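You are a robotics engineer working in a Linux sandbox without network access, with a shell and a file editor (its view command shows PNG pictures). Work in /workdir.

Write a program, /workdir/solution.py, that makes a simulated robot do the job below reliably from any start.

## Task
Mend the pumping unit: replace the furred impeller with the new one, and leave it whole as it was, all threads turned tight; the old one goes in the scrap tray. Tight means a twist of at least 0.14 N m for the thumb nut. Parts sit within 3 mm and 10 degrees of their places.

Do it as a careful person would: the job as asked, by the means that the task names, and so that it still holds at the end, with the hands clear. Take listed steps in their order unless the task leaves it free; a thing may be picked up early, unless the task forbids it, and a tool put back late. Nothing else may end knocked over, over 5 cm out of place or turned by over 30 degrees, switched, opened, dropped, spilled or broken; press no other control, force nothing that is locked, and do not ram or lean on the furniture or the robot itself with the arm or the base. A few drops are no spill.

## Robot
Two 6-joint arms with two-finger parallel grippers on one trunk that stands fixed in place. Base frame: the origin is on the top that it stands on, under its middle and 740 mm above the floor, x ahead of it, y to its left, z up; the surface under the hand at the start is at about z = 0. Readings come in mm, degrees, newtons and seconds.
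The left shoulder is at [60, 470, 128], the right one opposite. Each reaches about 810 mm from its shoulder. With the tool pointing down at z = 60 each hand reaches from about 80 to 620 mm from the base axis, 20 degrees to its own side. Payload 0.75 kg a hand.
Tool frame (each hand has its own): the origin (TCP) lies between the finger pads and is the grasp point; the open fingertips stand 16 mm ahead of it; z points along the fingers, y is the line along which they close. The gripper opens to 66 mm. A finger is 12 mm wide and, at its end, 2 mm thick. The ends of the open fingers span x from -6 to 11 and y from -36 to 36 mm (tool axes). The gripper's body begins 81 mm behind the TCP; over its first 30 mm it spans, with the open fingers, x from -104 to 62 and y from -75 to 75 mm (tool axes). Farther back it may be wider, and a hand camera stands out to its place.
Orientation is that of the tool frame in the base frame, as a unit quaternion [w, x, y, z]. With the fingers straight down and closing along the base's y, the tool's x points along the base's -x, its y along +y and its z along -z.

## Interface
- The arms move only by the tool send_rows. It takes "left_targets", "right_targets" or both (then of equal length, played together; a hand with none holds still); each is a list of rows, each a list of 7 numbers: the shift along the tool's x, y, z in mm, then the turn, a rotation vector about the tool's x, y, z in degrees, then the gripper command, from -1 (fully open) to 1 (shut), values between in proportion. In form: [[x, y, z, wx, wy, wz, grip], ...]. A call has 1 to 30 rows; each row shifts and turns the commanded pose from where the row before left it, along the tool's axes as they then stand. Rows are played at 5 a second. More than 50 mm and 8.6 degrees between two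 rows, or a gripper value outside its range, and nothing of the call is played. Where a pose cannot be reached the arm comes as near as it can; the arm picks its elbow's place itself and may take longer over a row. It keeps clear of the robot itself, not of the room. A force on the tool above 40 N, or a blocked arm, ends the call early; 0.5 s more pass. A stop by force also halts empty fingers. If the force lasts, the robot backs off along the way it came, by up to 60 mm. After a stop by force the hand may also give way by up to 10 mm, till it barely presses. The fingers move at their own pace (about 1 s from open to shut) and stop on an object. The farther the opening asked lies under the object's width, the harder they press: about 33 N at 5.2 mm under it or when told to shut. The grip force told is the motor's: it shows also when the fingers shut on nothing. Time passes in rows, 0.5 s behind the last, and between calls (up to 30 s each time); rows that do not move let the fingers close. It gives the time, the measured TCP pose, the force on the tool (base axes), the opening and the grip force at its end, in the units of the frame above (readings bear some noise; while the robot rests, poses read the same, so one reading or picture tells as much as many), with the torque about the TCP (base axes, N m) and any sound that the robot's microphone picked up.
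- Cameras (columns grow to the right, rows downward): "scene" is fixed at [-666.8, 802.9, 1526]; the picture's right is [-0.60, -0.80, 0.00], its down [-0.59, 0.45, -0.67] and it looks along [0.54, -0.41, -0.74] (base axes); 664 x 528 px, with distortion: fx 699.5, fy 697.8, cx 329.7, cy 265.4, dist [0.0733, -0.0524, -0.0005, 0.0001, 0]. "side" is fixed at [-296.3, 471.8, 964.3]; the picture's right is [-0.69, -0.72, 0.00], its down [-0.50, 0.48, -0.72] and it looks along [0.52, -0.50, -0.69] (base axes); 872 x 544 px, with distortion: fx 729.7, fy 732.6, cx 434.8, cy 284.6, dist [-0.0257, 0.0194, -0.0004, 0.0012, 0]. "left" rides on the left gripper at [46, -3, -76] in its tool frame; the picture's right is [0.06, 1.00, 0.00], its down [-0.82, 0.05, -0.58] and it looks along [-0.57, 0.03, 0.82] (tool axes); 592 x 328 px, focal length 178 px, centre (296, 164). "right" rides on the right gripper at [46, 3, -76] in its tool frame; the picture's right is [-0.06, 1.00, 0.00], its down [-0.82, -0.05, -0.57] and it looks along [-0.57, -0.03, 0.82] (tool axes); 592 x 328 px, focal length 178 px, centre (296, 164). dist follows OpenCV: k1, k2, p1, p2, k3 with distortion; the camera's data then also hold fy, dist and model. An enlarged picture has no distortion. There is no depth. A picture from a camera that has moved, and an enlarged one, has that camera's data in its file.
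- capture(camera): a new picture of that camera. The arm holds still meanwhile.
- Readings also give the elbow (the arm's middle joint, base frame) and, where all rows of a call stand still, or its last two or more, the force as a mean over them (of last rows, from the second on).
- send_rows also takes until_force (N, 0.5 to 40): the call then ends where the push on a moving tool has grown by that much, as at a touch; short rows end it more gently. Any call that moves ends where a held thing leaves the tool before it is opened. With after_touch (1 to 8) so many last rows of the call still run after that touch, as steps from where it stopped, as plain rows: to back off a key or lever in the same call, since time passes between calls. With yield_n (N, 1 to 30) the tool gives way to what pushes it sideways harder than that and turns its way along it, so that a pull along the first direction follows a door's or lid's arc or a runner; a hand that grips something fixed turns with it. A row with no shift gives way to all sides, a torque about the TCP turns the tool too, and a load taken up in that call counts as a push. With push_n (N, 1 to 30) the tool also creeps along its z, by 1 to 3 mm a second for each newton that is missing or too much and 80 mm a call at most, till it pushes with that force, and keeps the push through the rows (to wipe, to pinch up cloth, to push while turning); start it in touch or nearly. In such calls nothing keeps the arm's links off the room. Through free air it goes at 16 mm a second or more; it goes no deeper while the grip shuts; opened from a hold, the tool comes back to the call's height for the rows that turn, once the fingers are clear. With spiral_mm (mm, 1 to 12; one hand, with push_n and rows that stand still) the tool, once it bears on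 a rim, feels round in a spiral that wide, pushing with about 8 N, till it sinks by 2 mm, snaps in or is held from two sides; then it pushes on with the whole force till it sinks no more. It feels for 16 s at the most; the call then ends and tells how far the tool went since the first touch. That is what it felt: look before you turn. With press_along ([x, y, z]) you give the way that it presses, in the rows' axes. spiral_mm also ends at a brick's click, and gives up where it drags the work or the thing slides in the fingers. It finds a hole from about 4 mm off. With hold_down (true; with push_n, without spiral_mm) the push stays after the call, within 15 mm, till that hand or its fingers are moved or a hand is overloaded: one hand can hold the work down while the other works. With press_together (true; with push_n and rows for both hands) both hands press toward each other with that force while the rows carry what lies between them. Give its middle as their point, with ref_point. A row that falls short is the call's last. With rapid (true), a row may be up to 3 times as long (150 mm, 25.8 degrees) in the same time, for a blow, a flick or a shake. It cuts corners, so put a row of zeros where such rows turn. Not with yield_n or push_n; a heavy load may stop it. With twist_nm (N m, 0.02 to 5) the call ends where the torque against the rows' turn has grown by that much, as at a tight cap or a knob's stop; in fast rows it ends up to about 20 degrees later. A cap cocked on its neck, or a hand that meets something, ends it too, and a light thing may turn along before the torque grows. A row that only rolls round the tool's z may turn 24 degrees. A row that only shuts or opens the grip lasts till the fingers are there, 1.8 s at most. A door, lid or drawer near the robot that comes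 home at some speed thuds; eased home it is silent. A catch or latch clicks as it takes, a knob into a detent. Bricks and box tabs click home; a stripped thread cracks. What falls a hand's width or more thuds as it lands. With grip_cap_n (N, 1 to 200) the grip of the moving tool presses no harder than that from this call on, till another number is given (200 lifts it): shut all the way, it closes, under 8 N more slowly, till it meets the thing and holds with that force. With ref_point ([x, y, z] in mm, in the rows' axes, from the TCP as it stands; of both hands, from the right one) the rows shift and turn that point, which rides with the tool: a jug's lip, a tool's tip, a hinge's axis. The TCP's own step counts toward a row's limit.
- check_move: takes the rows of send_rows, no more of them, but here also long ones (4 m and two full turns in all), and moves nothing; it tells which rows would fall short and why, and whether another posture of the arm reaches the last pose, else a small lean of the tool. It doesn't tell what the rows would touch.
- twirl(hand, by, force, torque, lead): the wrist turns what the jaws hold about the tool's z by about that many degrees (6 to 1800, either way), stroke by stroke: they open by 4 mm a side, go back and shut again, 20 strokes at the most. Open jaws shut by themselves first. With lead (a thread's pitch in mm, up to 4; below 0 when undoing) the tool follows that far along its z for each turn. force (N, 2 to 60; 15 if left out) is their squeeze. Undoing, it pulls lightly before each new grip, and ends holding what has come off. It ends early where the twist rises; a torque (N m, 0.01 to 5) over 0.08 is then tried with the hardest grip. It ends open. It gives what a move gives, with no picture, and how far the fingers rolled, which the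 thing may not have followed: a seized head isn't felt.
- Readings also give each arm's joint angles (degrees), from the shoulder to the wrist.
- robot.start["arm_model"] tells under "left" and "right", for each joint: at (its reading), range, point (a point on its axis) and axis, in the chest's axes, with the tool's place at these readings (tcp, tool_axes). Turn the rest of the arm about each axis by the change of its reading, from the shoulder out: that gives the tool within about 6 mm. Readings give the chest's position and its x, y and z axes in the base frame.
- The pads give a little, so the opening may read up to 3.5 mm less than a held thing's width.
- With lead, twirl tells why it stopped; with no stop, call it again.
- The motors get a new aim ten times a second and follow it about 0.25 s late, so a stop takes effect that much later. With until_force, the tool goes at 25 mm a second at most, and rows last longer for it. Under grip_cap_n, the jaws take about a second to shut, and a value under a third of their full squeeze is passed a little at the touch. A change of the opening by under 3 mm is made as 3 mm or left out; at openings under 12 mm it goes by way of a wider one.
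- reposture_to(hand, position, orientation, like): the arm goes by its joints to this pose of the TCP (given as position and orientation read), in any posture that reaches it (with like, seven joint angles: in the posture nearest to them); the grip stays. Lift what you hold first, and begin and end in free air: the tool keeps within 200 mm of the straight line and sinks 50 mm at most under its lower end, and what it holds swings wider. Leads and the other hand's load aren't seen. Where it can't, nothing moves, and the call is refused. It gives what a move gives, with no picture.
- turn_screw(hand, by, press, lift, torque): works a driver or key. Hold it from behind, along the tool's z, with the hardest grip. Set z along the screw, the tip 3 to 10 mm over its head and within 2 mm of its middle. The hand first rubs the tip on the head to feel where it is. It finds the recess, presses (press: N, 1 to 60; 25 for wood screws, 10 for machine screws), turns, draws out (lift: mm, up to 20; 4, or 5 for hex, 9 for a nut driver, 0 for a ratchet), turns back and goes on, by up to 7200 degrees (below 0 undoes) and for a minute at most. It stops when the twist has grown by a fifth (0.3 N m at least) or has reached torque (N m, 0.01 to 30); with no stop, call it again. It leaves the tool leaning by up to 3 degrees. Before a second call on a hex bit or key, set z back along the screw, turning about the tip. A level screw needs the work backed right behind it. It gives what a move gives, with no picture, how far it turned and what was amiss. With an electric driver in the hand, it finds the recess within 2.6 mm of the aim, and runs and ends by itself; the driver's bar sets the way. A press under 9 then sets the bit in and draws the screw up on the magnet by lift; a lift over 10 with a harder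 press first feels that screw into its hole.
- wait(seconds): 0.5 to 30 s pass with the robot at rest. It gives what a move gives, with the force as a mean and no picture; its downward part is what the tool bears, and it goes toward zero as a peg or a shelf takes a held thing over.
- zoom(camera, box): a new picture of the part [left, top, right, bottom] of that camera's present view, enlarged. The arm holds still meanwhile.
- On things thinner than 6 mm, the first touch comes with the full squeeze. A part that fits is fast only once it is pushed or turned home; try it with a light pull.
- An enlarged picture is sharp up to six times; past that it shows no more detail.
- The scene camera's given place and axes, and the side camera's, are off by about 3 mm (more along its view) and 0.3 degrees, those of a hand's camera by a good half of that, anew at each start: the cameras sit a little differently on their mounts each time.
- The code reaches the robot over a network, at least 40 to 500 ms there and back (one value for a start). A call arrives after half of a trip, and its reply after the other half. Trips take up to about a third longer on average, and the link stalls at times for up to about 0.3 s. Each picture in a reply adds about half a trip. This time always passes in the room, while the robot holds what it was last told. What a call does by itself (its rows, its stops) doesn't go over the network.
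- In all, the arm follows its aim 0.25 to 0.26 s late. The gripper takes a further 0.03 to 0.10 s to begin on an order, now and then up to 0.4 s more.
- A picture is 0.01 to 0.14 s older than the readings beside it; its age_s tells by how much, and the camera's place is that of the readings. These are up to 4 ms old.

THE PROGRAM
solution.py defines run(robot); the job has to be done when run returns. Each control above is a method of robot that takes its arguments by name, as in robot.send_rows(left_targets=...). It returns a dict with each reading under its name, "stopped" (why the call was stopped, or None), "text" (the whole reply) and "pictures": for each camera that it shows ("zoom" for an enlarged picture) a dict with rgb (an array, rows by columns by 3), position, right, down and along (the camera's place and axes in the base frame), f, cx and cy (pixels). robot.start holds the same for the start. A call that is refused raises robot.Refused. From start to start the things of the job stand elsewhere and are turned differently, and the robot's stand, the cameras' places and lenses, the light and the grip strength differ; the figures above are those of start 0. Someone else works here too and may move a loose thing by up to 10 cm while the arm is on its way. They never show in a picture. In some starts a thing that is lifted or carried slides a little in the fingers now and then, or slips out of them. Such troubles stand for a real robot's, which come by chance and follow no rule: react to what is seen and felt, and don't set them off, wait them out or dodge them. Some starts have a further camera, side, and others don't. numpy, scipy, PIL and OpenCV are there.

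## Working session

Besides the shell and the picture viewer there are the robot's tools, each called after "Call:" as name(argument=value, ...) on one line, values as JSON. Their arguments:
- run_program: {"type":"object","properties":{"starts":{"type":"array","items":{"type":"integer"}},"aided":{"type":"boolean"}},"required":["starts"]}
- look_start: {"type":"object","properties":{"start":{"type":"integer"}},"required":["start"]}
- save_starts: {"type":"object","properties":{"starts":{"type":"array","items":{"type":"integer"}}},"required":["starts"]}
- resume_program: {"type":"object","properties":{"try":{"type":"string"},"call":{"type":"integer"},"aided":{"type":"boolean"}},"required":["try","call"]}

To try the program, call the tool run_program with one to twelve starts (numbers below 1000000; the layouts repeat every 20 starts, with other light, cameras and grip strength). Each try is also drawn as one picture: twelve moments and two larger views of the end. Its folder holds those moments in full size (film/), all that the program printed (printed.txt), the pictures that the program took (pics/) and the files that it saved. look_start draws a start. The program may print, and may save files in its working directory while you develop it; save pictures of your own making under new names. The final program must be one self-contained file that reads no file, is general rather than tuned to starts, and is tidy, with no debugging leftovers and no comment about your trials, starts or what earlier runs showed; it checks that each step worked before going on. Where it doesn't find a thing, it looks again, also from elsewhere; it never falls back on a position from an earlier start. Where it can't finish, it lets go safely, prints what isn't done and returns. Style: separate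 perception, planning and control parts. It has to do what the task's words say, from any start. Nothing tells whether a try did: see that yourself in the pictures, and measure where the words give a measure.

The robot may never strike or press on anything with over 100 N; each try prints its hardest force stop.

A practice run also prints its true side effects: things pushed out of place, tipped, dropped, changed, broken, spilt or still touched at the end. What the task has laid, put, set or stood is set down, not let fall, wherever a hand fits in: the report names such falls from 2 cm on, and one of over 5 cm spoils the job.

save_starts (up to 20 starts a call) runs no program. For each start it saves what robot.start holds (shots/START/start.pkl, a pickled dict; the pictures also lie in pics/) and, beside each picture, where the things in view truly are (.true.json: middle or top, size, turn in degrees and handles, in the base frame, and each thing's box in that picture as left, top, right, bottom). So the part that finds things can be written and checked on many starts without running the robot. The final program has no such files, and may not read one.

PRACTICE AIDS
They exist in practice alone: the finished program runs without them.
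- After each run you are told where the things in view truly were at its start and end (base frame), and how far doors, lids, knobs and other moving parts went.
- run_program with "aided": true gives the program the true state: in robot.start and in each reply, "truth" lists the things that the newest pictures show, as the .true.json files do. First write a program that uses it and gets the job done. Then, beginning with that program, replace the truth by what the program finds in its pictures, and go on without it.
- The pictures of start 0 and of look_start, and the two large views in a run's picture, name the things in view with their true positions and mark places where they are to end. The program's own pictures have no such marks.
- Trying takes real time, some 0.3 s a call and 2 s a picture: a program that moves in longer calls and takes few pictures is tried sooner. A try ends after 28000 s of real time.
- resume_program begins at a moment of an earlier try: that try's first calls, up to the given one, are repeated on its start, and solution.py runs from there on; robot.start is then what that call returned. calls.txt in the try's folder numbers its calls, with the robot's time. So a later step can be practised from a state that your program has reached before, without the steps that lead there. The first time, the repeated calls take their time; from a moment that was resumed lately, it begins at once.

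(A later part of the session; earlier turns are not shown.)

```bash
cd /workdir && ls -la solution.py && python -m py_compile solution.py && wc -l solution.py && ls runs | tail -15 && ls runs/049_start104/pics | tail -12 && cat runs/049_start104/printed.txt | tail -30; grep -nE "open\(|pickle|imwrite|truth|np\.load|np\.save" solution.py | head
```

```text
-rw-r--r-- 1 agent agent 100999 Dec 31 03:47 solution.py
2184 solution.py
047_start4
047_start9
048_start12
049_start104
049_start105
049_start106
049_start107
049_start108
049_start109
049_start110
049_start111
049_start112
049_start113
049_start114
049_start115
460_zoom.json
460_zoom.png
463_zoom.json
463_zoom.png
472_zoom.json
472_zoom.png
473_zoom.json
473_zoom.png
487_zoom.json
487_zoom.png
488_zoom.json
488_zoom.png
Trouble: the strainer slipped out of the fingers.
The pump is mended.
```

View /workdir/runs/049_start104/pics/487_zoom.png

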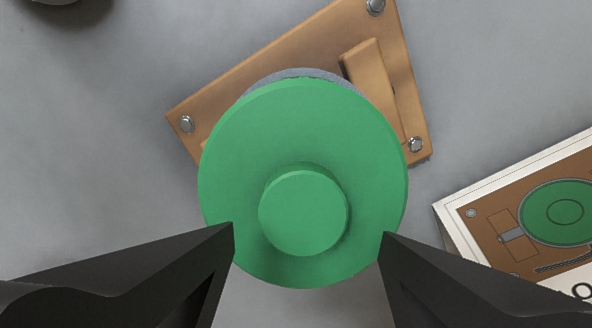

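Call:
run_program(starts=[116,117,118,119,120,121,122,123], aided=false)

```text
start 116: the program ran to its end; ended at 902 s after 416 calls; force stops 0; side effects: none; picture: runs/050_start116/film.png
truly, at the start (base frame, mm): new impeller middle [216.0, -93.0, 11.0], turned -138.0 degrees; inlet cover middle [150.0, 50.0, 166.0], turned -90.0 degrees; strainer middle [150.0, 50.0, 168.0], turned -90.0 degrees; scrap top [79.0, -266.0, 4.0], turned -78.0 degrees; leaflet middle [456.0, 231.0, 133.0], turned -101.0 degrees; scrap tray middle [79.0, -266.0, 13.0], turned -78.0 degrees
truly, at the end (base frame, mm): new impeller middle [150.0, 50.0, 153.0], turned 87.0 degrees; thumb nut middle [150.0, 50.0, 170.0], turned 10.0 degrees; inlet cover middle [150.0, 50.0, 166.0], turned -93.0 degrees; strainer middle [150.0, 50.0, 168.0], turned -86.0 degrees; furred impeller middle [80.0, -270.0, 15.0], turned -150.0 degrees; scrap top [79.0, -266.0, 4.0], turned -78.0 degrees; leaflet middle [456.0, 231.0, 133.0], turned -101.0 degrees; scrap tray middle [79.0, -266.0, 13.0], turned -78.0 degrees
The pump is mended.

start 117: the program ran to its end; ended at 902 s after 442 calls; force stops 1, the hardest at 40 N; side effects: none; picture: runs/050_start117/film.png
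truly, at the start (base frame, mm): new impeller middle [236.0, -114.0, 11.0], turned -34.0 degrees; inlet cover middle [300.0, 50.0, 166.0], turned -90.0 degrees; strainer middle [300.0, 50.0, 168.0], turned -90.0 degrees; scrap top [392.0, -151.0, 4.0], turned -111.0 degrees; leaflet middle [493.0, 420.0, 133.0], turned -105.0 degrees; scrap tray middle [392.0, -151.0, 13.0], turned -111.0 degrees
truly, at the end (base frame, mm): new impeller middle [300.0, 50.0, 153.0], turned -94.0 degrees; thumb nut middle [300.0, 50.0, 170.0], turned -5.0 degrees; inlet cover middle [300.0, 50.0, 166.0], turned -89.0 degrees; strainer middle [300.0, 50.0, 168.0], turned -93.0 degrees; furred impeller middle [389.0, -152.0, 15.0], turned -90.0 degrees; scrap top [392.0, -151.0, 4.0], turned -111.0 degrees; leaflet middle [493.0, 420.0, 133.0], turned -105.0 degrees
Trouble: the furred impeller isn't where it was.
The pump is mended.

start 118: the program ran to its end; ended at 793 s after 408 calls; force stops 0; side effects: none; picture: runs/050_start118/film.png
truly, at the start (base frame, mm): new impeller middle [212.0, -176.0, 11.0], turned -13.0 degrees; inlet cover middle [250.0, 0.0, 166.0], turned -90.0 degrees; strainer middle [250.0, 0.0, 168.0], turned -90.0 degrees; scrap top [304.0, -290.0, 4.0], turned -96.0 degrees; scrap tray middle [304.0, -290.0, 13.0], turned -96.0 degrees; leaflet middle [439.0, 155.0, 133.0], turned -89.0 degrees
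truly, at the end (base frame, mm): new impeller middle [250.0, 0.0, 153.0], turned -90.0 degrees; inlet cover middle [250.0, 0.0, 166.0], turned -94.0 degrees; strainer middle [250.0, 0.0, 168.0], turned -90.0 degrees; furred impeller middle [307.0, -284.0, 15.0], turned -105.0 degrees; scrap top [304.0, -290.0, 4.0], turned -96.0 degrees; scrap tray middle [304.0, -290.0, 13.0], turned -96.0 degrees
Trouble: the inlet cover isn't where it was.
The pump is mended.

start 119: the program ran to its end; ended at 825 s after 429 calls; force stops 1, the hardest at 40 N; side effects: none; picture: runs/050_start119/film.png
truly, at the start (base frame, mm): new impeller middle [267.0, -39.0, 11.0], turned 128.0 degrees; inlet cover middle [200.0, 100.0, 166.0], turned -90.0 degrees; strainer middle [200.0, 100.0, 168.0], turned -90.0 degrees; scrap top [301.0, -166.0, 4.0], turned -88.0 degrees; leaflet middle [501.0, 442.0, 133.0], turned -71.0 degrees; scrap tray middle [301.0, -166.0, 13.0], turned -88.0 degrees
truly, at the end (base frame, mm): new impeller middle [200.0, 100.0, 153.0], turned 178.0 degrees; inlet cover middle [200.0, 100.0, 166.0], turned -90.0 degrees; strainer middle [200.0, 100.0, 168.0], turned -90.0 degrees; furred impeller middle [300.0, -167.0, 15.0], turned -165.0 degrees; scrap top [301.0, -166.0, 4.0], turned -88.0 degrees; leaflet middle [501.0, 442.0, 133.0], turned -71.0 degrees
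Trouble: the thumb nut slipped out of the fingers.
Trouble: the thumb nut slipped out of the fingers.
The pump is mended.

start 120: the program ran to its end; ended at 767 s after 408 calls; force stops 1, the hardest at 40 N; side effects: none; picture: runs/050_start120/film.png
truly, at the start (base frame, mm): new impeller middle [332.0, -177.0, 11.0], turned -7.0 degrees; inlet cover middle [250.0, 0.0, 166.0], turned -90.0 degrees; strainer middle [250.0, 0.0, 168.0], turned -90.0 degrees; scrap top [282.0, -312.0, 4.0], turned -79.0 degrees; leaflet middle [431.0, 332.0, 133.0], turned -85.0 degrees; scrap tray middle [282.0, -312.0, 13.0], turned -79.0 degrees
truly, at the end (base frame, mm): new impeller middle [250.0, 0.0, 153.0], turned 0.0 degrees; inlet cover middle [250.0, 0.0, 166.0], turned -92.0 degrees; strainer middle [250.0, 0.0, 168.0], turned -90.0 degrees; furred impeller middle [284.0, -309.0, 15.0], turned -89.0 degrees; scrap top [283.0, -312.0, 4.0], turned -79.0 degrees; leaflet middle [431.0, 332.0, 133.0], turned -85.0 degrees; scrap tray middle [283.0, -312.0, 13.0], turned -79.0 degrees
Trouble: the inlet cover isn't where it was.
The pump is mended.

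start 121: the program ran to its end; ended at 871 s after 410 calls; force stops 1, the hardest at 40 N; side effects: none; picture: runs/050_start121/film.png
truly, at the start (base frame, mm): new impeller middle [271.0, 243.0, 11.0], turned -50.0 degrees; inlet cover middle [250.0, 100.0, 166.0], turned -90.0 degrees; strainer middle [250.0, 100.0, 168.0], turned -90.0 degrees; scrap top [175.0, -111.0, 4.0], turned -44.0 degrees; leaflet middle [495.0, 480.0, 133.0], turned -75.0 degrees
truly, at the end (base frame, mm): new impeller middle [250.0, 100.0, 153.0], turned -89.0 degrees; thumb nut middle [250.0, 100.0, 170.0], turned 2.0 degrees; inlet cover middle [250.0, 100.0, 166.0], turned -90.0 degrees; strainer middle [250.0, 100.0, 168.0], turned -90.0 degrees; furred impeller middle [169.0, -112.0, 15.0], turned 30.0 degrees; scrap top [175.0, -111.0, 4.0], turned -44.0 degrees; leaflet middle [495.0, 480.0, 133.0], turned -75.0 degrees
The pump is mended.

start 122: the program ran to its end; ended at 828 s after 391 calls; force stops 1, the hardest at 47 N; side effects: none; picture: runs/050_start122/film.png
truly, at the start (base frame, mm): new impeller middle [94.0, -108.0, 11.0], turned -62.0 degrees; inlet cover middle [200.0, 50.0, 166.0], turned -90.0 degrees; strainer middle [200.0, 50.0, 168.0], turned -90.0 degrees; scrap top [264.0, -276.0, 4.0], turned -60.0 degrees; scrap tray middle [264.0, -276.0, 13.0], turned -60.0 degrees; leaflet middle [516.0, 339.0, 133.0], turned -97.0 degrees
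truly, at the end (base frame, mm): new impeller middle [200.0, 50.0, 153.0], turned 179.0 degrees; thumb nut middle [200.0, 50.0, 170.0], turned 11.0 degrees; inlet cover middle [200.0, 50.0, 166.0], turned -90.0 degrees; strainer middle [200.0, 50.0, 168.0], turned -89.0 degrees; furred impeller middle [265.0, -271.0, 15.0], turned -89.0 degrees; scrap top [265.0, -276.0, 4.0], turned -60.0 degrees; scrap tray middle [265.0, -276.0, 13.0], turned -60.0 degrees; leaflet middle [516.0, 339.0, 133.0], turned -97.0 degrees
The pump is mended.

start 123: the program ran to its end; ended at 814 s after 381 calls; force stops 0; side effects: none; picture: runs/050_start123/film.png
truly, at the start (base frame, mm): new impeller middle [136.0, -87.0, 11.0], turned 81.0 degrees; inlet cover middle [200.0, 100.0, 166.0], turned -90.0 degrees; strainer middle [200.0, 100.0, 168.0], turned -90.0 degrees; scrap top [318.0, -160.0, 4.0], turned -65.0 degrees; leaflet middle [446.0, 476.0, 133.0], turned -101.0 degrees; scrap tray middle [318.0, -160.0, 13.0], turned -65.0 degrees
truly, at the end (base frame, mm): new impeller middle [200.0, 100.0, 153.0], turned 179.0 degrees; inlet cover middle [200.0, 100.0, 166.0], turned -90.0 degrees; strainer middle [200.0, 100.0, 168.0], turned -90.0 degrees; furred impeller middle [316.0, -157.0, 15.0], turned -1.0 degrees; scrap top [318.0, -160.0, 4.0], turned -65.0 degrees; leaflet middle [446.0, 476.0, 133.0], turned -101.0 degrees
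The pump is mended.
```

View /workdir/runs/050_start119/film.png

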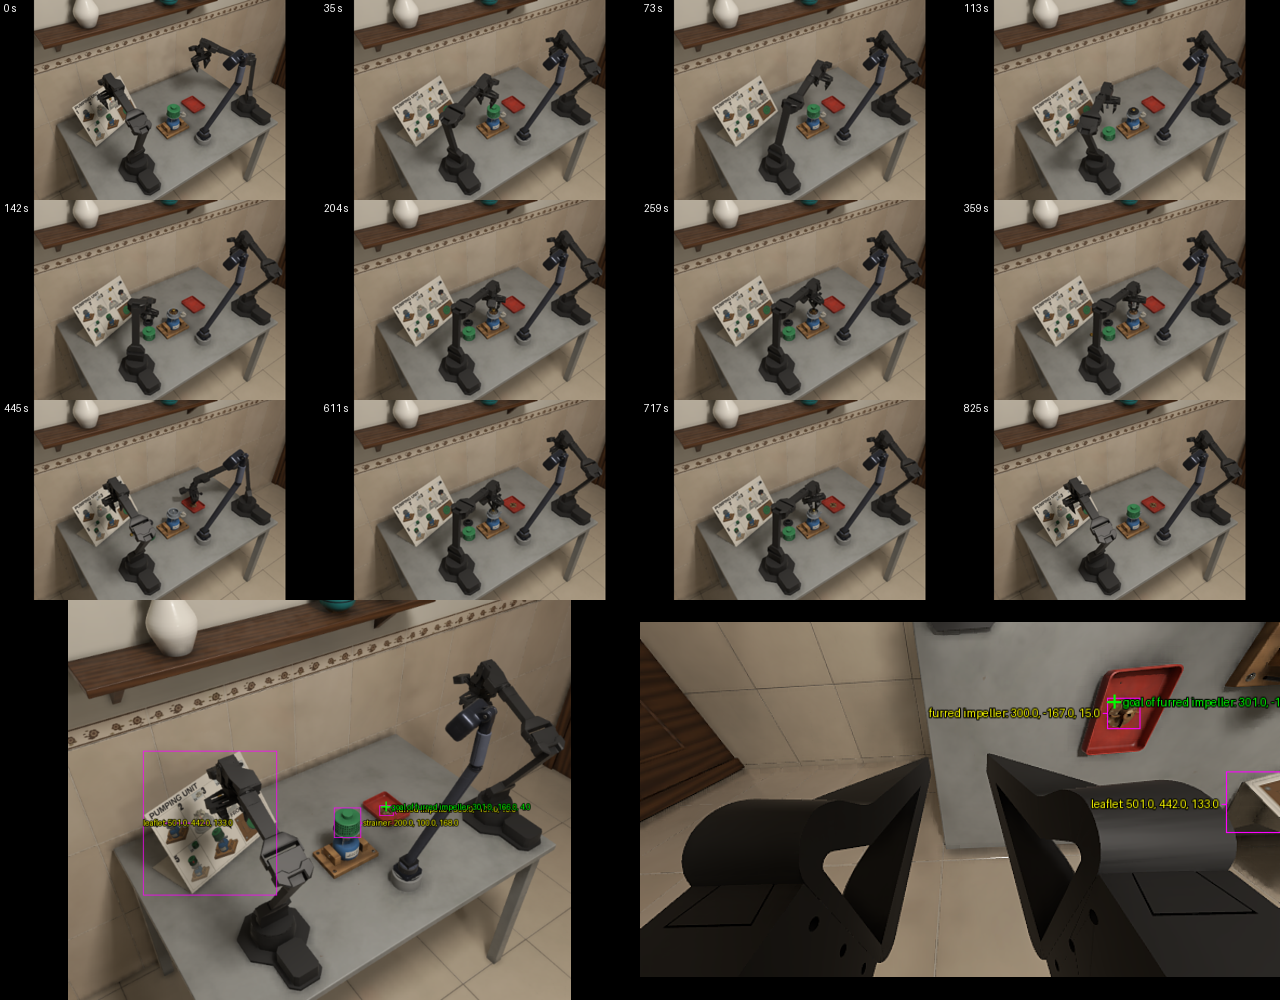

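```bash
cd /workdir && ls runs/050_start119 && head -c 1500 runs/050_start119/calls.txt && echo ... && grep -c . runs/050_start119/calls.txt && grep -n "twirl" runs/050_start119/calls.txt | cut -c1-260; grep -n "def .*\(tight\|screw\|nut\)" solution.py
```

```text
calls.txt
film
film.png
pics
printed.txt
solution.py
1 2.7 s send_rows
2 5.8 s send_rows
3 7.7 s send_rows
4 9.6 s send_rows
5 9.7 s capture
6 9.9 s capture
7 15.4 s send_rows
8 15.6 s capture
9 18.2 s send_rows
10 18.3 s capture
11 20.8 s send_rows
12 20.9 s capture
13 23.5 s send_rows
14 28.6 s send_rows
15 32.3 s send_rows
16 32.5 s capture
17 35.2 s send_rows
18 35.3 s capture
19 37.8 s send_rows
20 37.9 s capture
21 51.5 s send_rows
22 55.8 s send_rows
23 59.7 s send_rows
24 59.9 s capture
25 60.1 s zoom
26 64.4 s send_rows
27 68.3 s send_rows
28 73.0 s send_rows
29 73.1 s capture
30 73.4 s zoom
31 74.9 s send_rows
32 77.2 s send_rows
33 77.3 s zoom
34 77.6 s zoom
35 80.4 s send_rows
36 82.5 s send_rows
37 83.9 s send_rows
38 85.4 s send_rows
39 86.6 s send_rows
40 89.1 s send_rows
41 92.5 s send_rows
42 94.6 s send_rows
43 97.3 s send_rows
44 100.0 s send_rows
45 100.1 s zoom
46 102.7 s send_rows
47 104.9 s send_rows
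48 106.4 s send_rows
49 107.5 s send_rows
50 109.9 s send_rows
51 111.0 s send_rows
52 113.3 s send_rows
53 115.9 s send_rows
54 117.8 s send_rows
55 117.9 s zoom
56 118.2 s zoom
57 121.0 s send_rows
58 122.9 s send_rows
59 124.1 s send_rows
60 125.3 s send_rows
61 127.8 s send_rows
62 129.8 s send_rows
63 131.9 s send_rows
64 134.6 s send_rows
65 137.1 s send_rows
66 137.2 s zoom
67 139.8 s send_rows
68 141.9 s send_rows
69 143.3 s send_rows
70 144.4 s send_rows
71 146.8 s send_rows
72 148.1 s send_rows
73 150.6 s send_rows
74 153.0 s send_rows
75 154.9 s send_rows
76 155.0 s zoom
77 155.3 s zoom
78 157.9 s ...
429
672:def nut_edges(eye):
1051:def is_right_way_round(view, nut, pose):
2042:    def regrip_nut(self, height, wrist, force=200):
2053:    def unscrew(self):
2149:    def screw_on(self):
2165:    def tighten(self, idle):
```

```bash
cd /workdir && sed -n 2036,2184p solution.py; for s in 118 119 123; do echo $s; ls runs/050_start$s/pics | grep png | tail -22 | tr '\n' ' '; echo; done
```

```text
        if arm.pose[2, 3] < gripped[2, 3] + 4:
            if not arm.strain(shifted(gripped, UP * max(4, part.entry - part.place[2])), 36, 2):
                bench.let_go(arm)
                raise Trouble(f"the {part.name} doesn't come off")
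        arm.move(at_height(gripped, max(arm.pose[2, 3], gripped[2, 3] + part.mouth + 8 - part.place[2])), step=5)

    def regrip_nut(self, height, wrist, force=200):
        arm, nut = self.arm, self.nut
        if arm.held:
            arm.relax()
            arm.release()
            arm.set_opening(nut.gape)
        arm.roll(wrist - arm.joints[5])
        arm.estimate_aim()
        nut.pose = self.on_pump(height)
        self.bench.grip(arm, nut, nut.grasp(yaw_of(arm.pose)), force, tolerance=1.3)

    def unscrew(self):
        arm, nut = self.arm, self.nut
        start = nut.place[2]
        for stroke in range(14):
            height = min(start + stroke * STROKE_LEAD, nut.entry - 2)
            self.regrip_nut(height, WRIST_SWING)
            if stroke == 0:
                arm.roll(-30, step=4)
            arm.roll(-WRIST_SWING - arm.joints[5], advance=-STROKE_LEAD)
            if height > nut.entry - 4.5:
                before = arm.pose
                arm.move(shifted(before, UP * 5), step=2, touching=True)
                if arm.pose[2, 3] > before[2, 3] + 2.8:
                    return
        self.bench.let_go(arm)
        raise Trouble("the thumb nut doesn't come off")

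    def scrap(self):
        bench, old, tray = self.bench, self.old, self.tray

        def into_tray(arm, hold):
            return bench.table.best_release(arm.model, old, hold, tray.place + UP * tray.floor, tray)

        self.trace(old)
        if not old.lies_about:
            self.take_off(old)
            if into_tray(self.arm, self.arm.hold) is None:
                bench.park(self.arm, bench.arms)
        arm = self.arm
        if not arm.held:
            bench.find(old)
            if tray.holds(old):
                return
            arm = bench.pick_up_anyhow(old, bench.arms_nearest(tray.place))
        bench.find(tray, arm)
        pose = into_tray(arm, arm.hold)
        if pose is None or not bench.set_down(arm, pose):
            raise Trouble("the hand can't get into the scrap tray")
        bench.find(tray, arm)
        bench.find(old, arm)
        if not tray.holds(old):
            raise Trouble("the furred impeller isn't in the scrap tray")

    # Putting together

    def refit(self, part):
        fell = part.lost
        self.trace(part)
        if part.lies_about or not fell:
            self.remove(part)
            self.bench.fetch(part)
            self.enter(part)
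        if part is self.nut:
            self.screw_on()
        else:
            self.press_home(part)

    def home_yaw(self, part):
        """How the held part is to be turned on the pump."""
        in_hand = yaw_of(self.arm.held_pose) - yaw_of(self.arm.pose)
        if part.keyed:
            return self.outward_yaw(self.key_yaw - in_hand) + in_hand
        return self.outward_yaw() + WRIST_SWING + in_hand if part is self.nut else yaw_of(self.bench.pump)

    def enter(self, part):
        """Lowers the held part into line with the shaft."""
        arm = self.arm
        for x, y, turn in SEARCH:
            arm.travel(self.on_pump(part.mouth + 8, self.home_yaw(part)) @ inverse(arm.hold))
            self.bench.measure_hold(arm)
            self.bench.sight_pump(part.bulk(arm.held_pose))
            tool = shifted(self.on_pump(0, self.home_yaw(part) + turn), [x, y, 0]) @ inverse(arm.hold)
            arm.move(shifted(tool, UP * (part.mouth + 4)), step=6)
            arm.come_down(shifted(tool, UP * (part.mouth + 1.5)), 0.7)
            arm.move(shifted(tool, UP * (part.entry - 6)), step=2, touching=True)
            if arm.held_pose[2, 3] < part.entry or arm.strain(shifted(tool, UP * part.entry), 15, 2):
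                return
            arm.move(shifted(tool, UP * (part.mouth + 8)), step=4)
        raise Trouble(f"the {part.name} doesn't go on")

    def press_home(self, part):
        bench, arm = self.bench, self.arm
        for _ in range(3):
            if not arm.held:
                bench.grip(arm, part, part.grasp(yaw_of(arm.pose)))
            tool = at_height(arm.pose, arm.pose[2, 3] + part.seat - arm.held_pose[2, 3])
            arm.move(shifted(tool, UP * -2), step=3, touching=True)
            arm.strain(shifted(tool, UP * (-4 if part.keyed else -10)), 32, 3)
            bench.let_go(arm)
            if not self.inspect(part):
                part.lost = True
                break
            if part.is_home:
                return
        raise Trouble(f"the {part.name} doesn't go home")

    def screw_on(self):
        arm, nut = self.arm, self.nut
        start, idle = nut.entry - 2.3 if arm.held else nut.place[2], []
        for stroke in range(14):
            if stroke or not arm.held:
                self.regrip_nut(max(start - stroke * STROKE_LEAD, nut.seat), -WRIST_SWING, force=22)
            if not arm.roll(WRIST_SWING - arm.joints[5], step=8, advance=STROKE_LEAD, twist_nm=0.1):
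                idle.append(arm.twist)
                continue
            self.bench.let_go(arm)
            if self.inspect(nut) and nut.is_home and self.tighten(np.median(idle or [0.05])):
                return
        if arm.held:
            self.bench.let_go(arm)
        raise Trouble("the thumb nut doesn't get tight")

    def tighten(self, idle):
        """Turns the nut in small steps till it is well tight or the fingers slip; tells whether it is tight."""
        arm = self.arm
        self.regrip_nut(self.nut.seat, -60)
        start, last, most = arm.pose, 0.0, 0.0
        while most < WELL_TIGHT and arm.joints[5] < 40 and level_distance(arm.pose[:3, 3], start[:3, 3]) < 1.5:
            arm.roll(2.5)
            twist = arm.twist - idle
            last, most = twist, max(most, (last + twist) / 2)
        self.bench.let_go(arm)
        return most > TIGHT


def run(robot):
    repair = Repair(robot)
    steps = repair.steps()
    while steps and repair.attempt(steps[0][1]):
        steps.pop(0)
    repair.attempt(repair.withdraw)
    print("Not done: " + "; ".join(name for name, _ in steps) + "." if steps else "The pump is mended.")
118
278_zoom.png 293_zoom.png 294_zoom.png 364_zoom.png 365_zoom.png 378_right.png 379_zoom.png 383_zoom.png 386_right.png 387_zoom.png 390_zoom.png 400_zoom.png 402_zoom.png 420_zoom.png 421_zoom.png 424_right.png 425_zoom.png 429_zoom.png 438_zoom.png 439_zoom.png 456_zoom.png 457_zoom.png 
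119
323_zoom.png 326_left.png 327_zoom.png 330_zoom.png 340_zoom.png 341_zoom.png 400_zoom.png 401_zoom.png 417_left.png 418_zoom.png 421_zoom.png 430_zoom.png 431_zoom.png 445_zoom.png 446_zoom.png 449_left.png 450_zoom.png 453_zoom.png 461_zoom.png 462_zoom.png 476_zoom.png 477_zoom.png 
123
271_zoom.png 274_left.png 275_zoom.png 278_zoom.png 287_zoom.png 288_zoom.png 348_zoom.png 349_zoom.png 368_left.png 369_zoom.png 372_zoom.png 382_zoom.png 383_zoom.png 394_zoom.png 395_zoom.png 398_left.png 399_zoom.png 402_zoom.png 413_zoom.png 414_zoom.png 427_zoom.png 428_zoom.png 
```

```bash
cd /workdir && grep -nE "^(TIGHT|WELL_TIGHT)" solution.py; python - <<'E'
import cv2, numpy as np
rows=[]
for s,ns in ((118,(364,365,420,421)),(119,(400,401,430,445)),(123,(348,349,382,394))):
    r=[]
    for n in ns:
        im=cv2.imread(f'runs/050_start{s}/pics/{n}_zoom.png')
        im=cv2.resize(im,(474,262))
        cv2.putText(im,f'{s}:{n}',(5,18),0,0.6,(0,255,255),2)
        r.append(im)
    rows.append(np.hstack(r))
cv2.imwrite('/tmp/nutcheck_050.png',np.vstack(rows))
E
```

```text
1930:TIGHT, WELL_TIGHT = 0.19, 0.27  # N m, beyond the wrist's own friction
```

View /tmp/nutcheck_050.png

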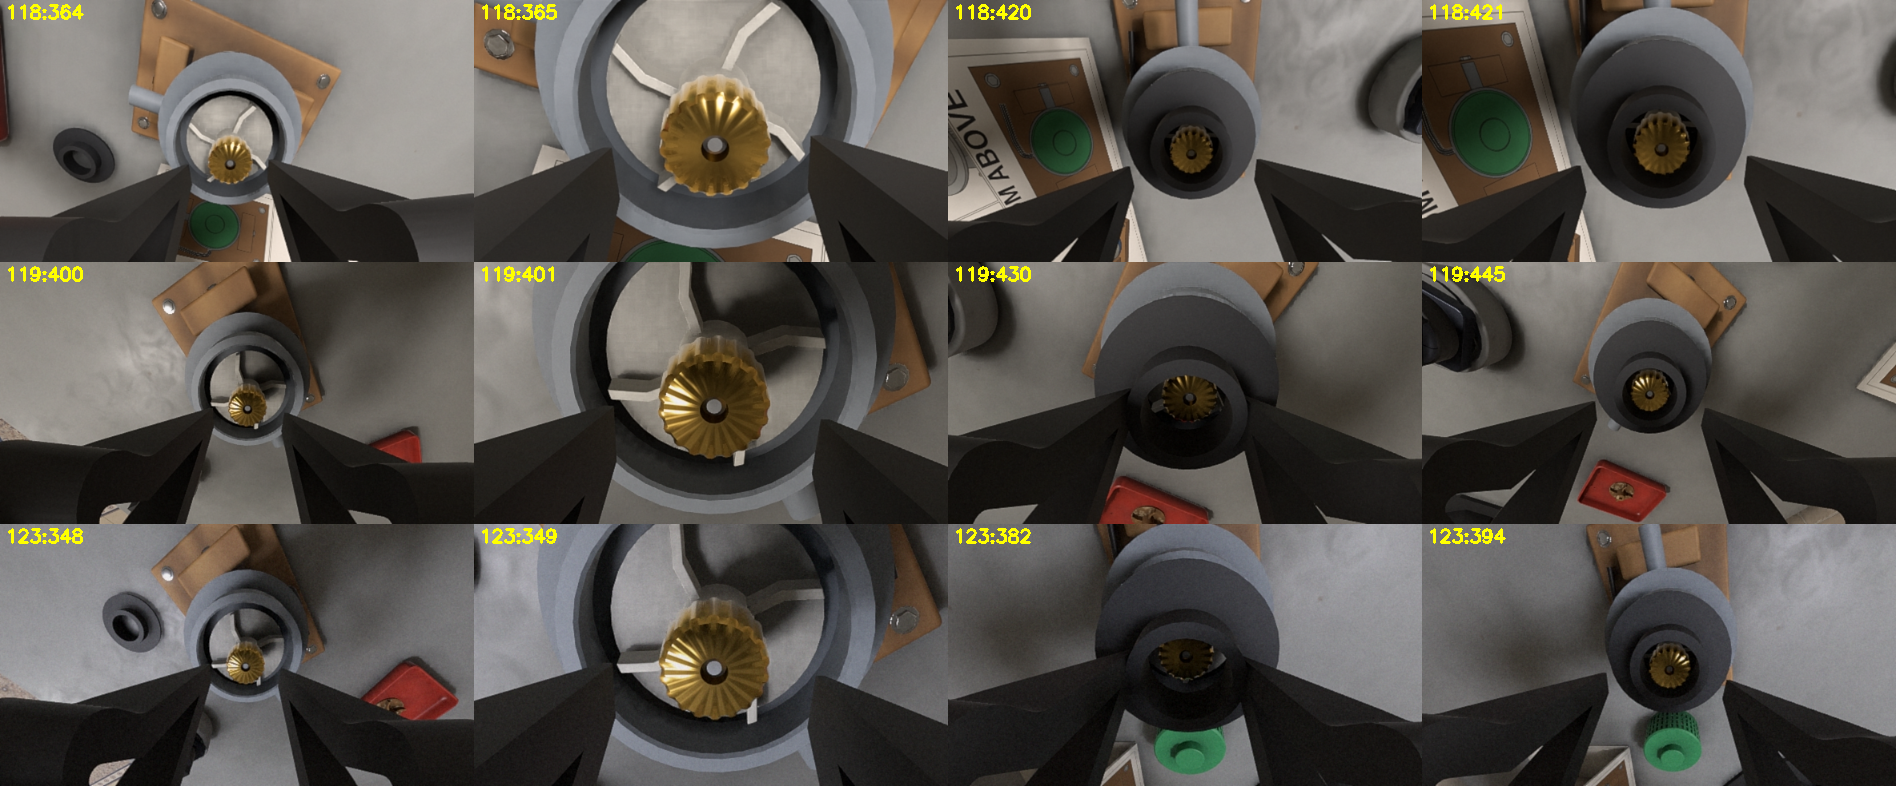

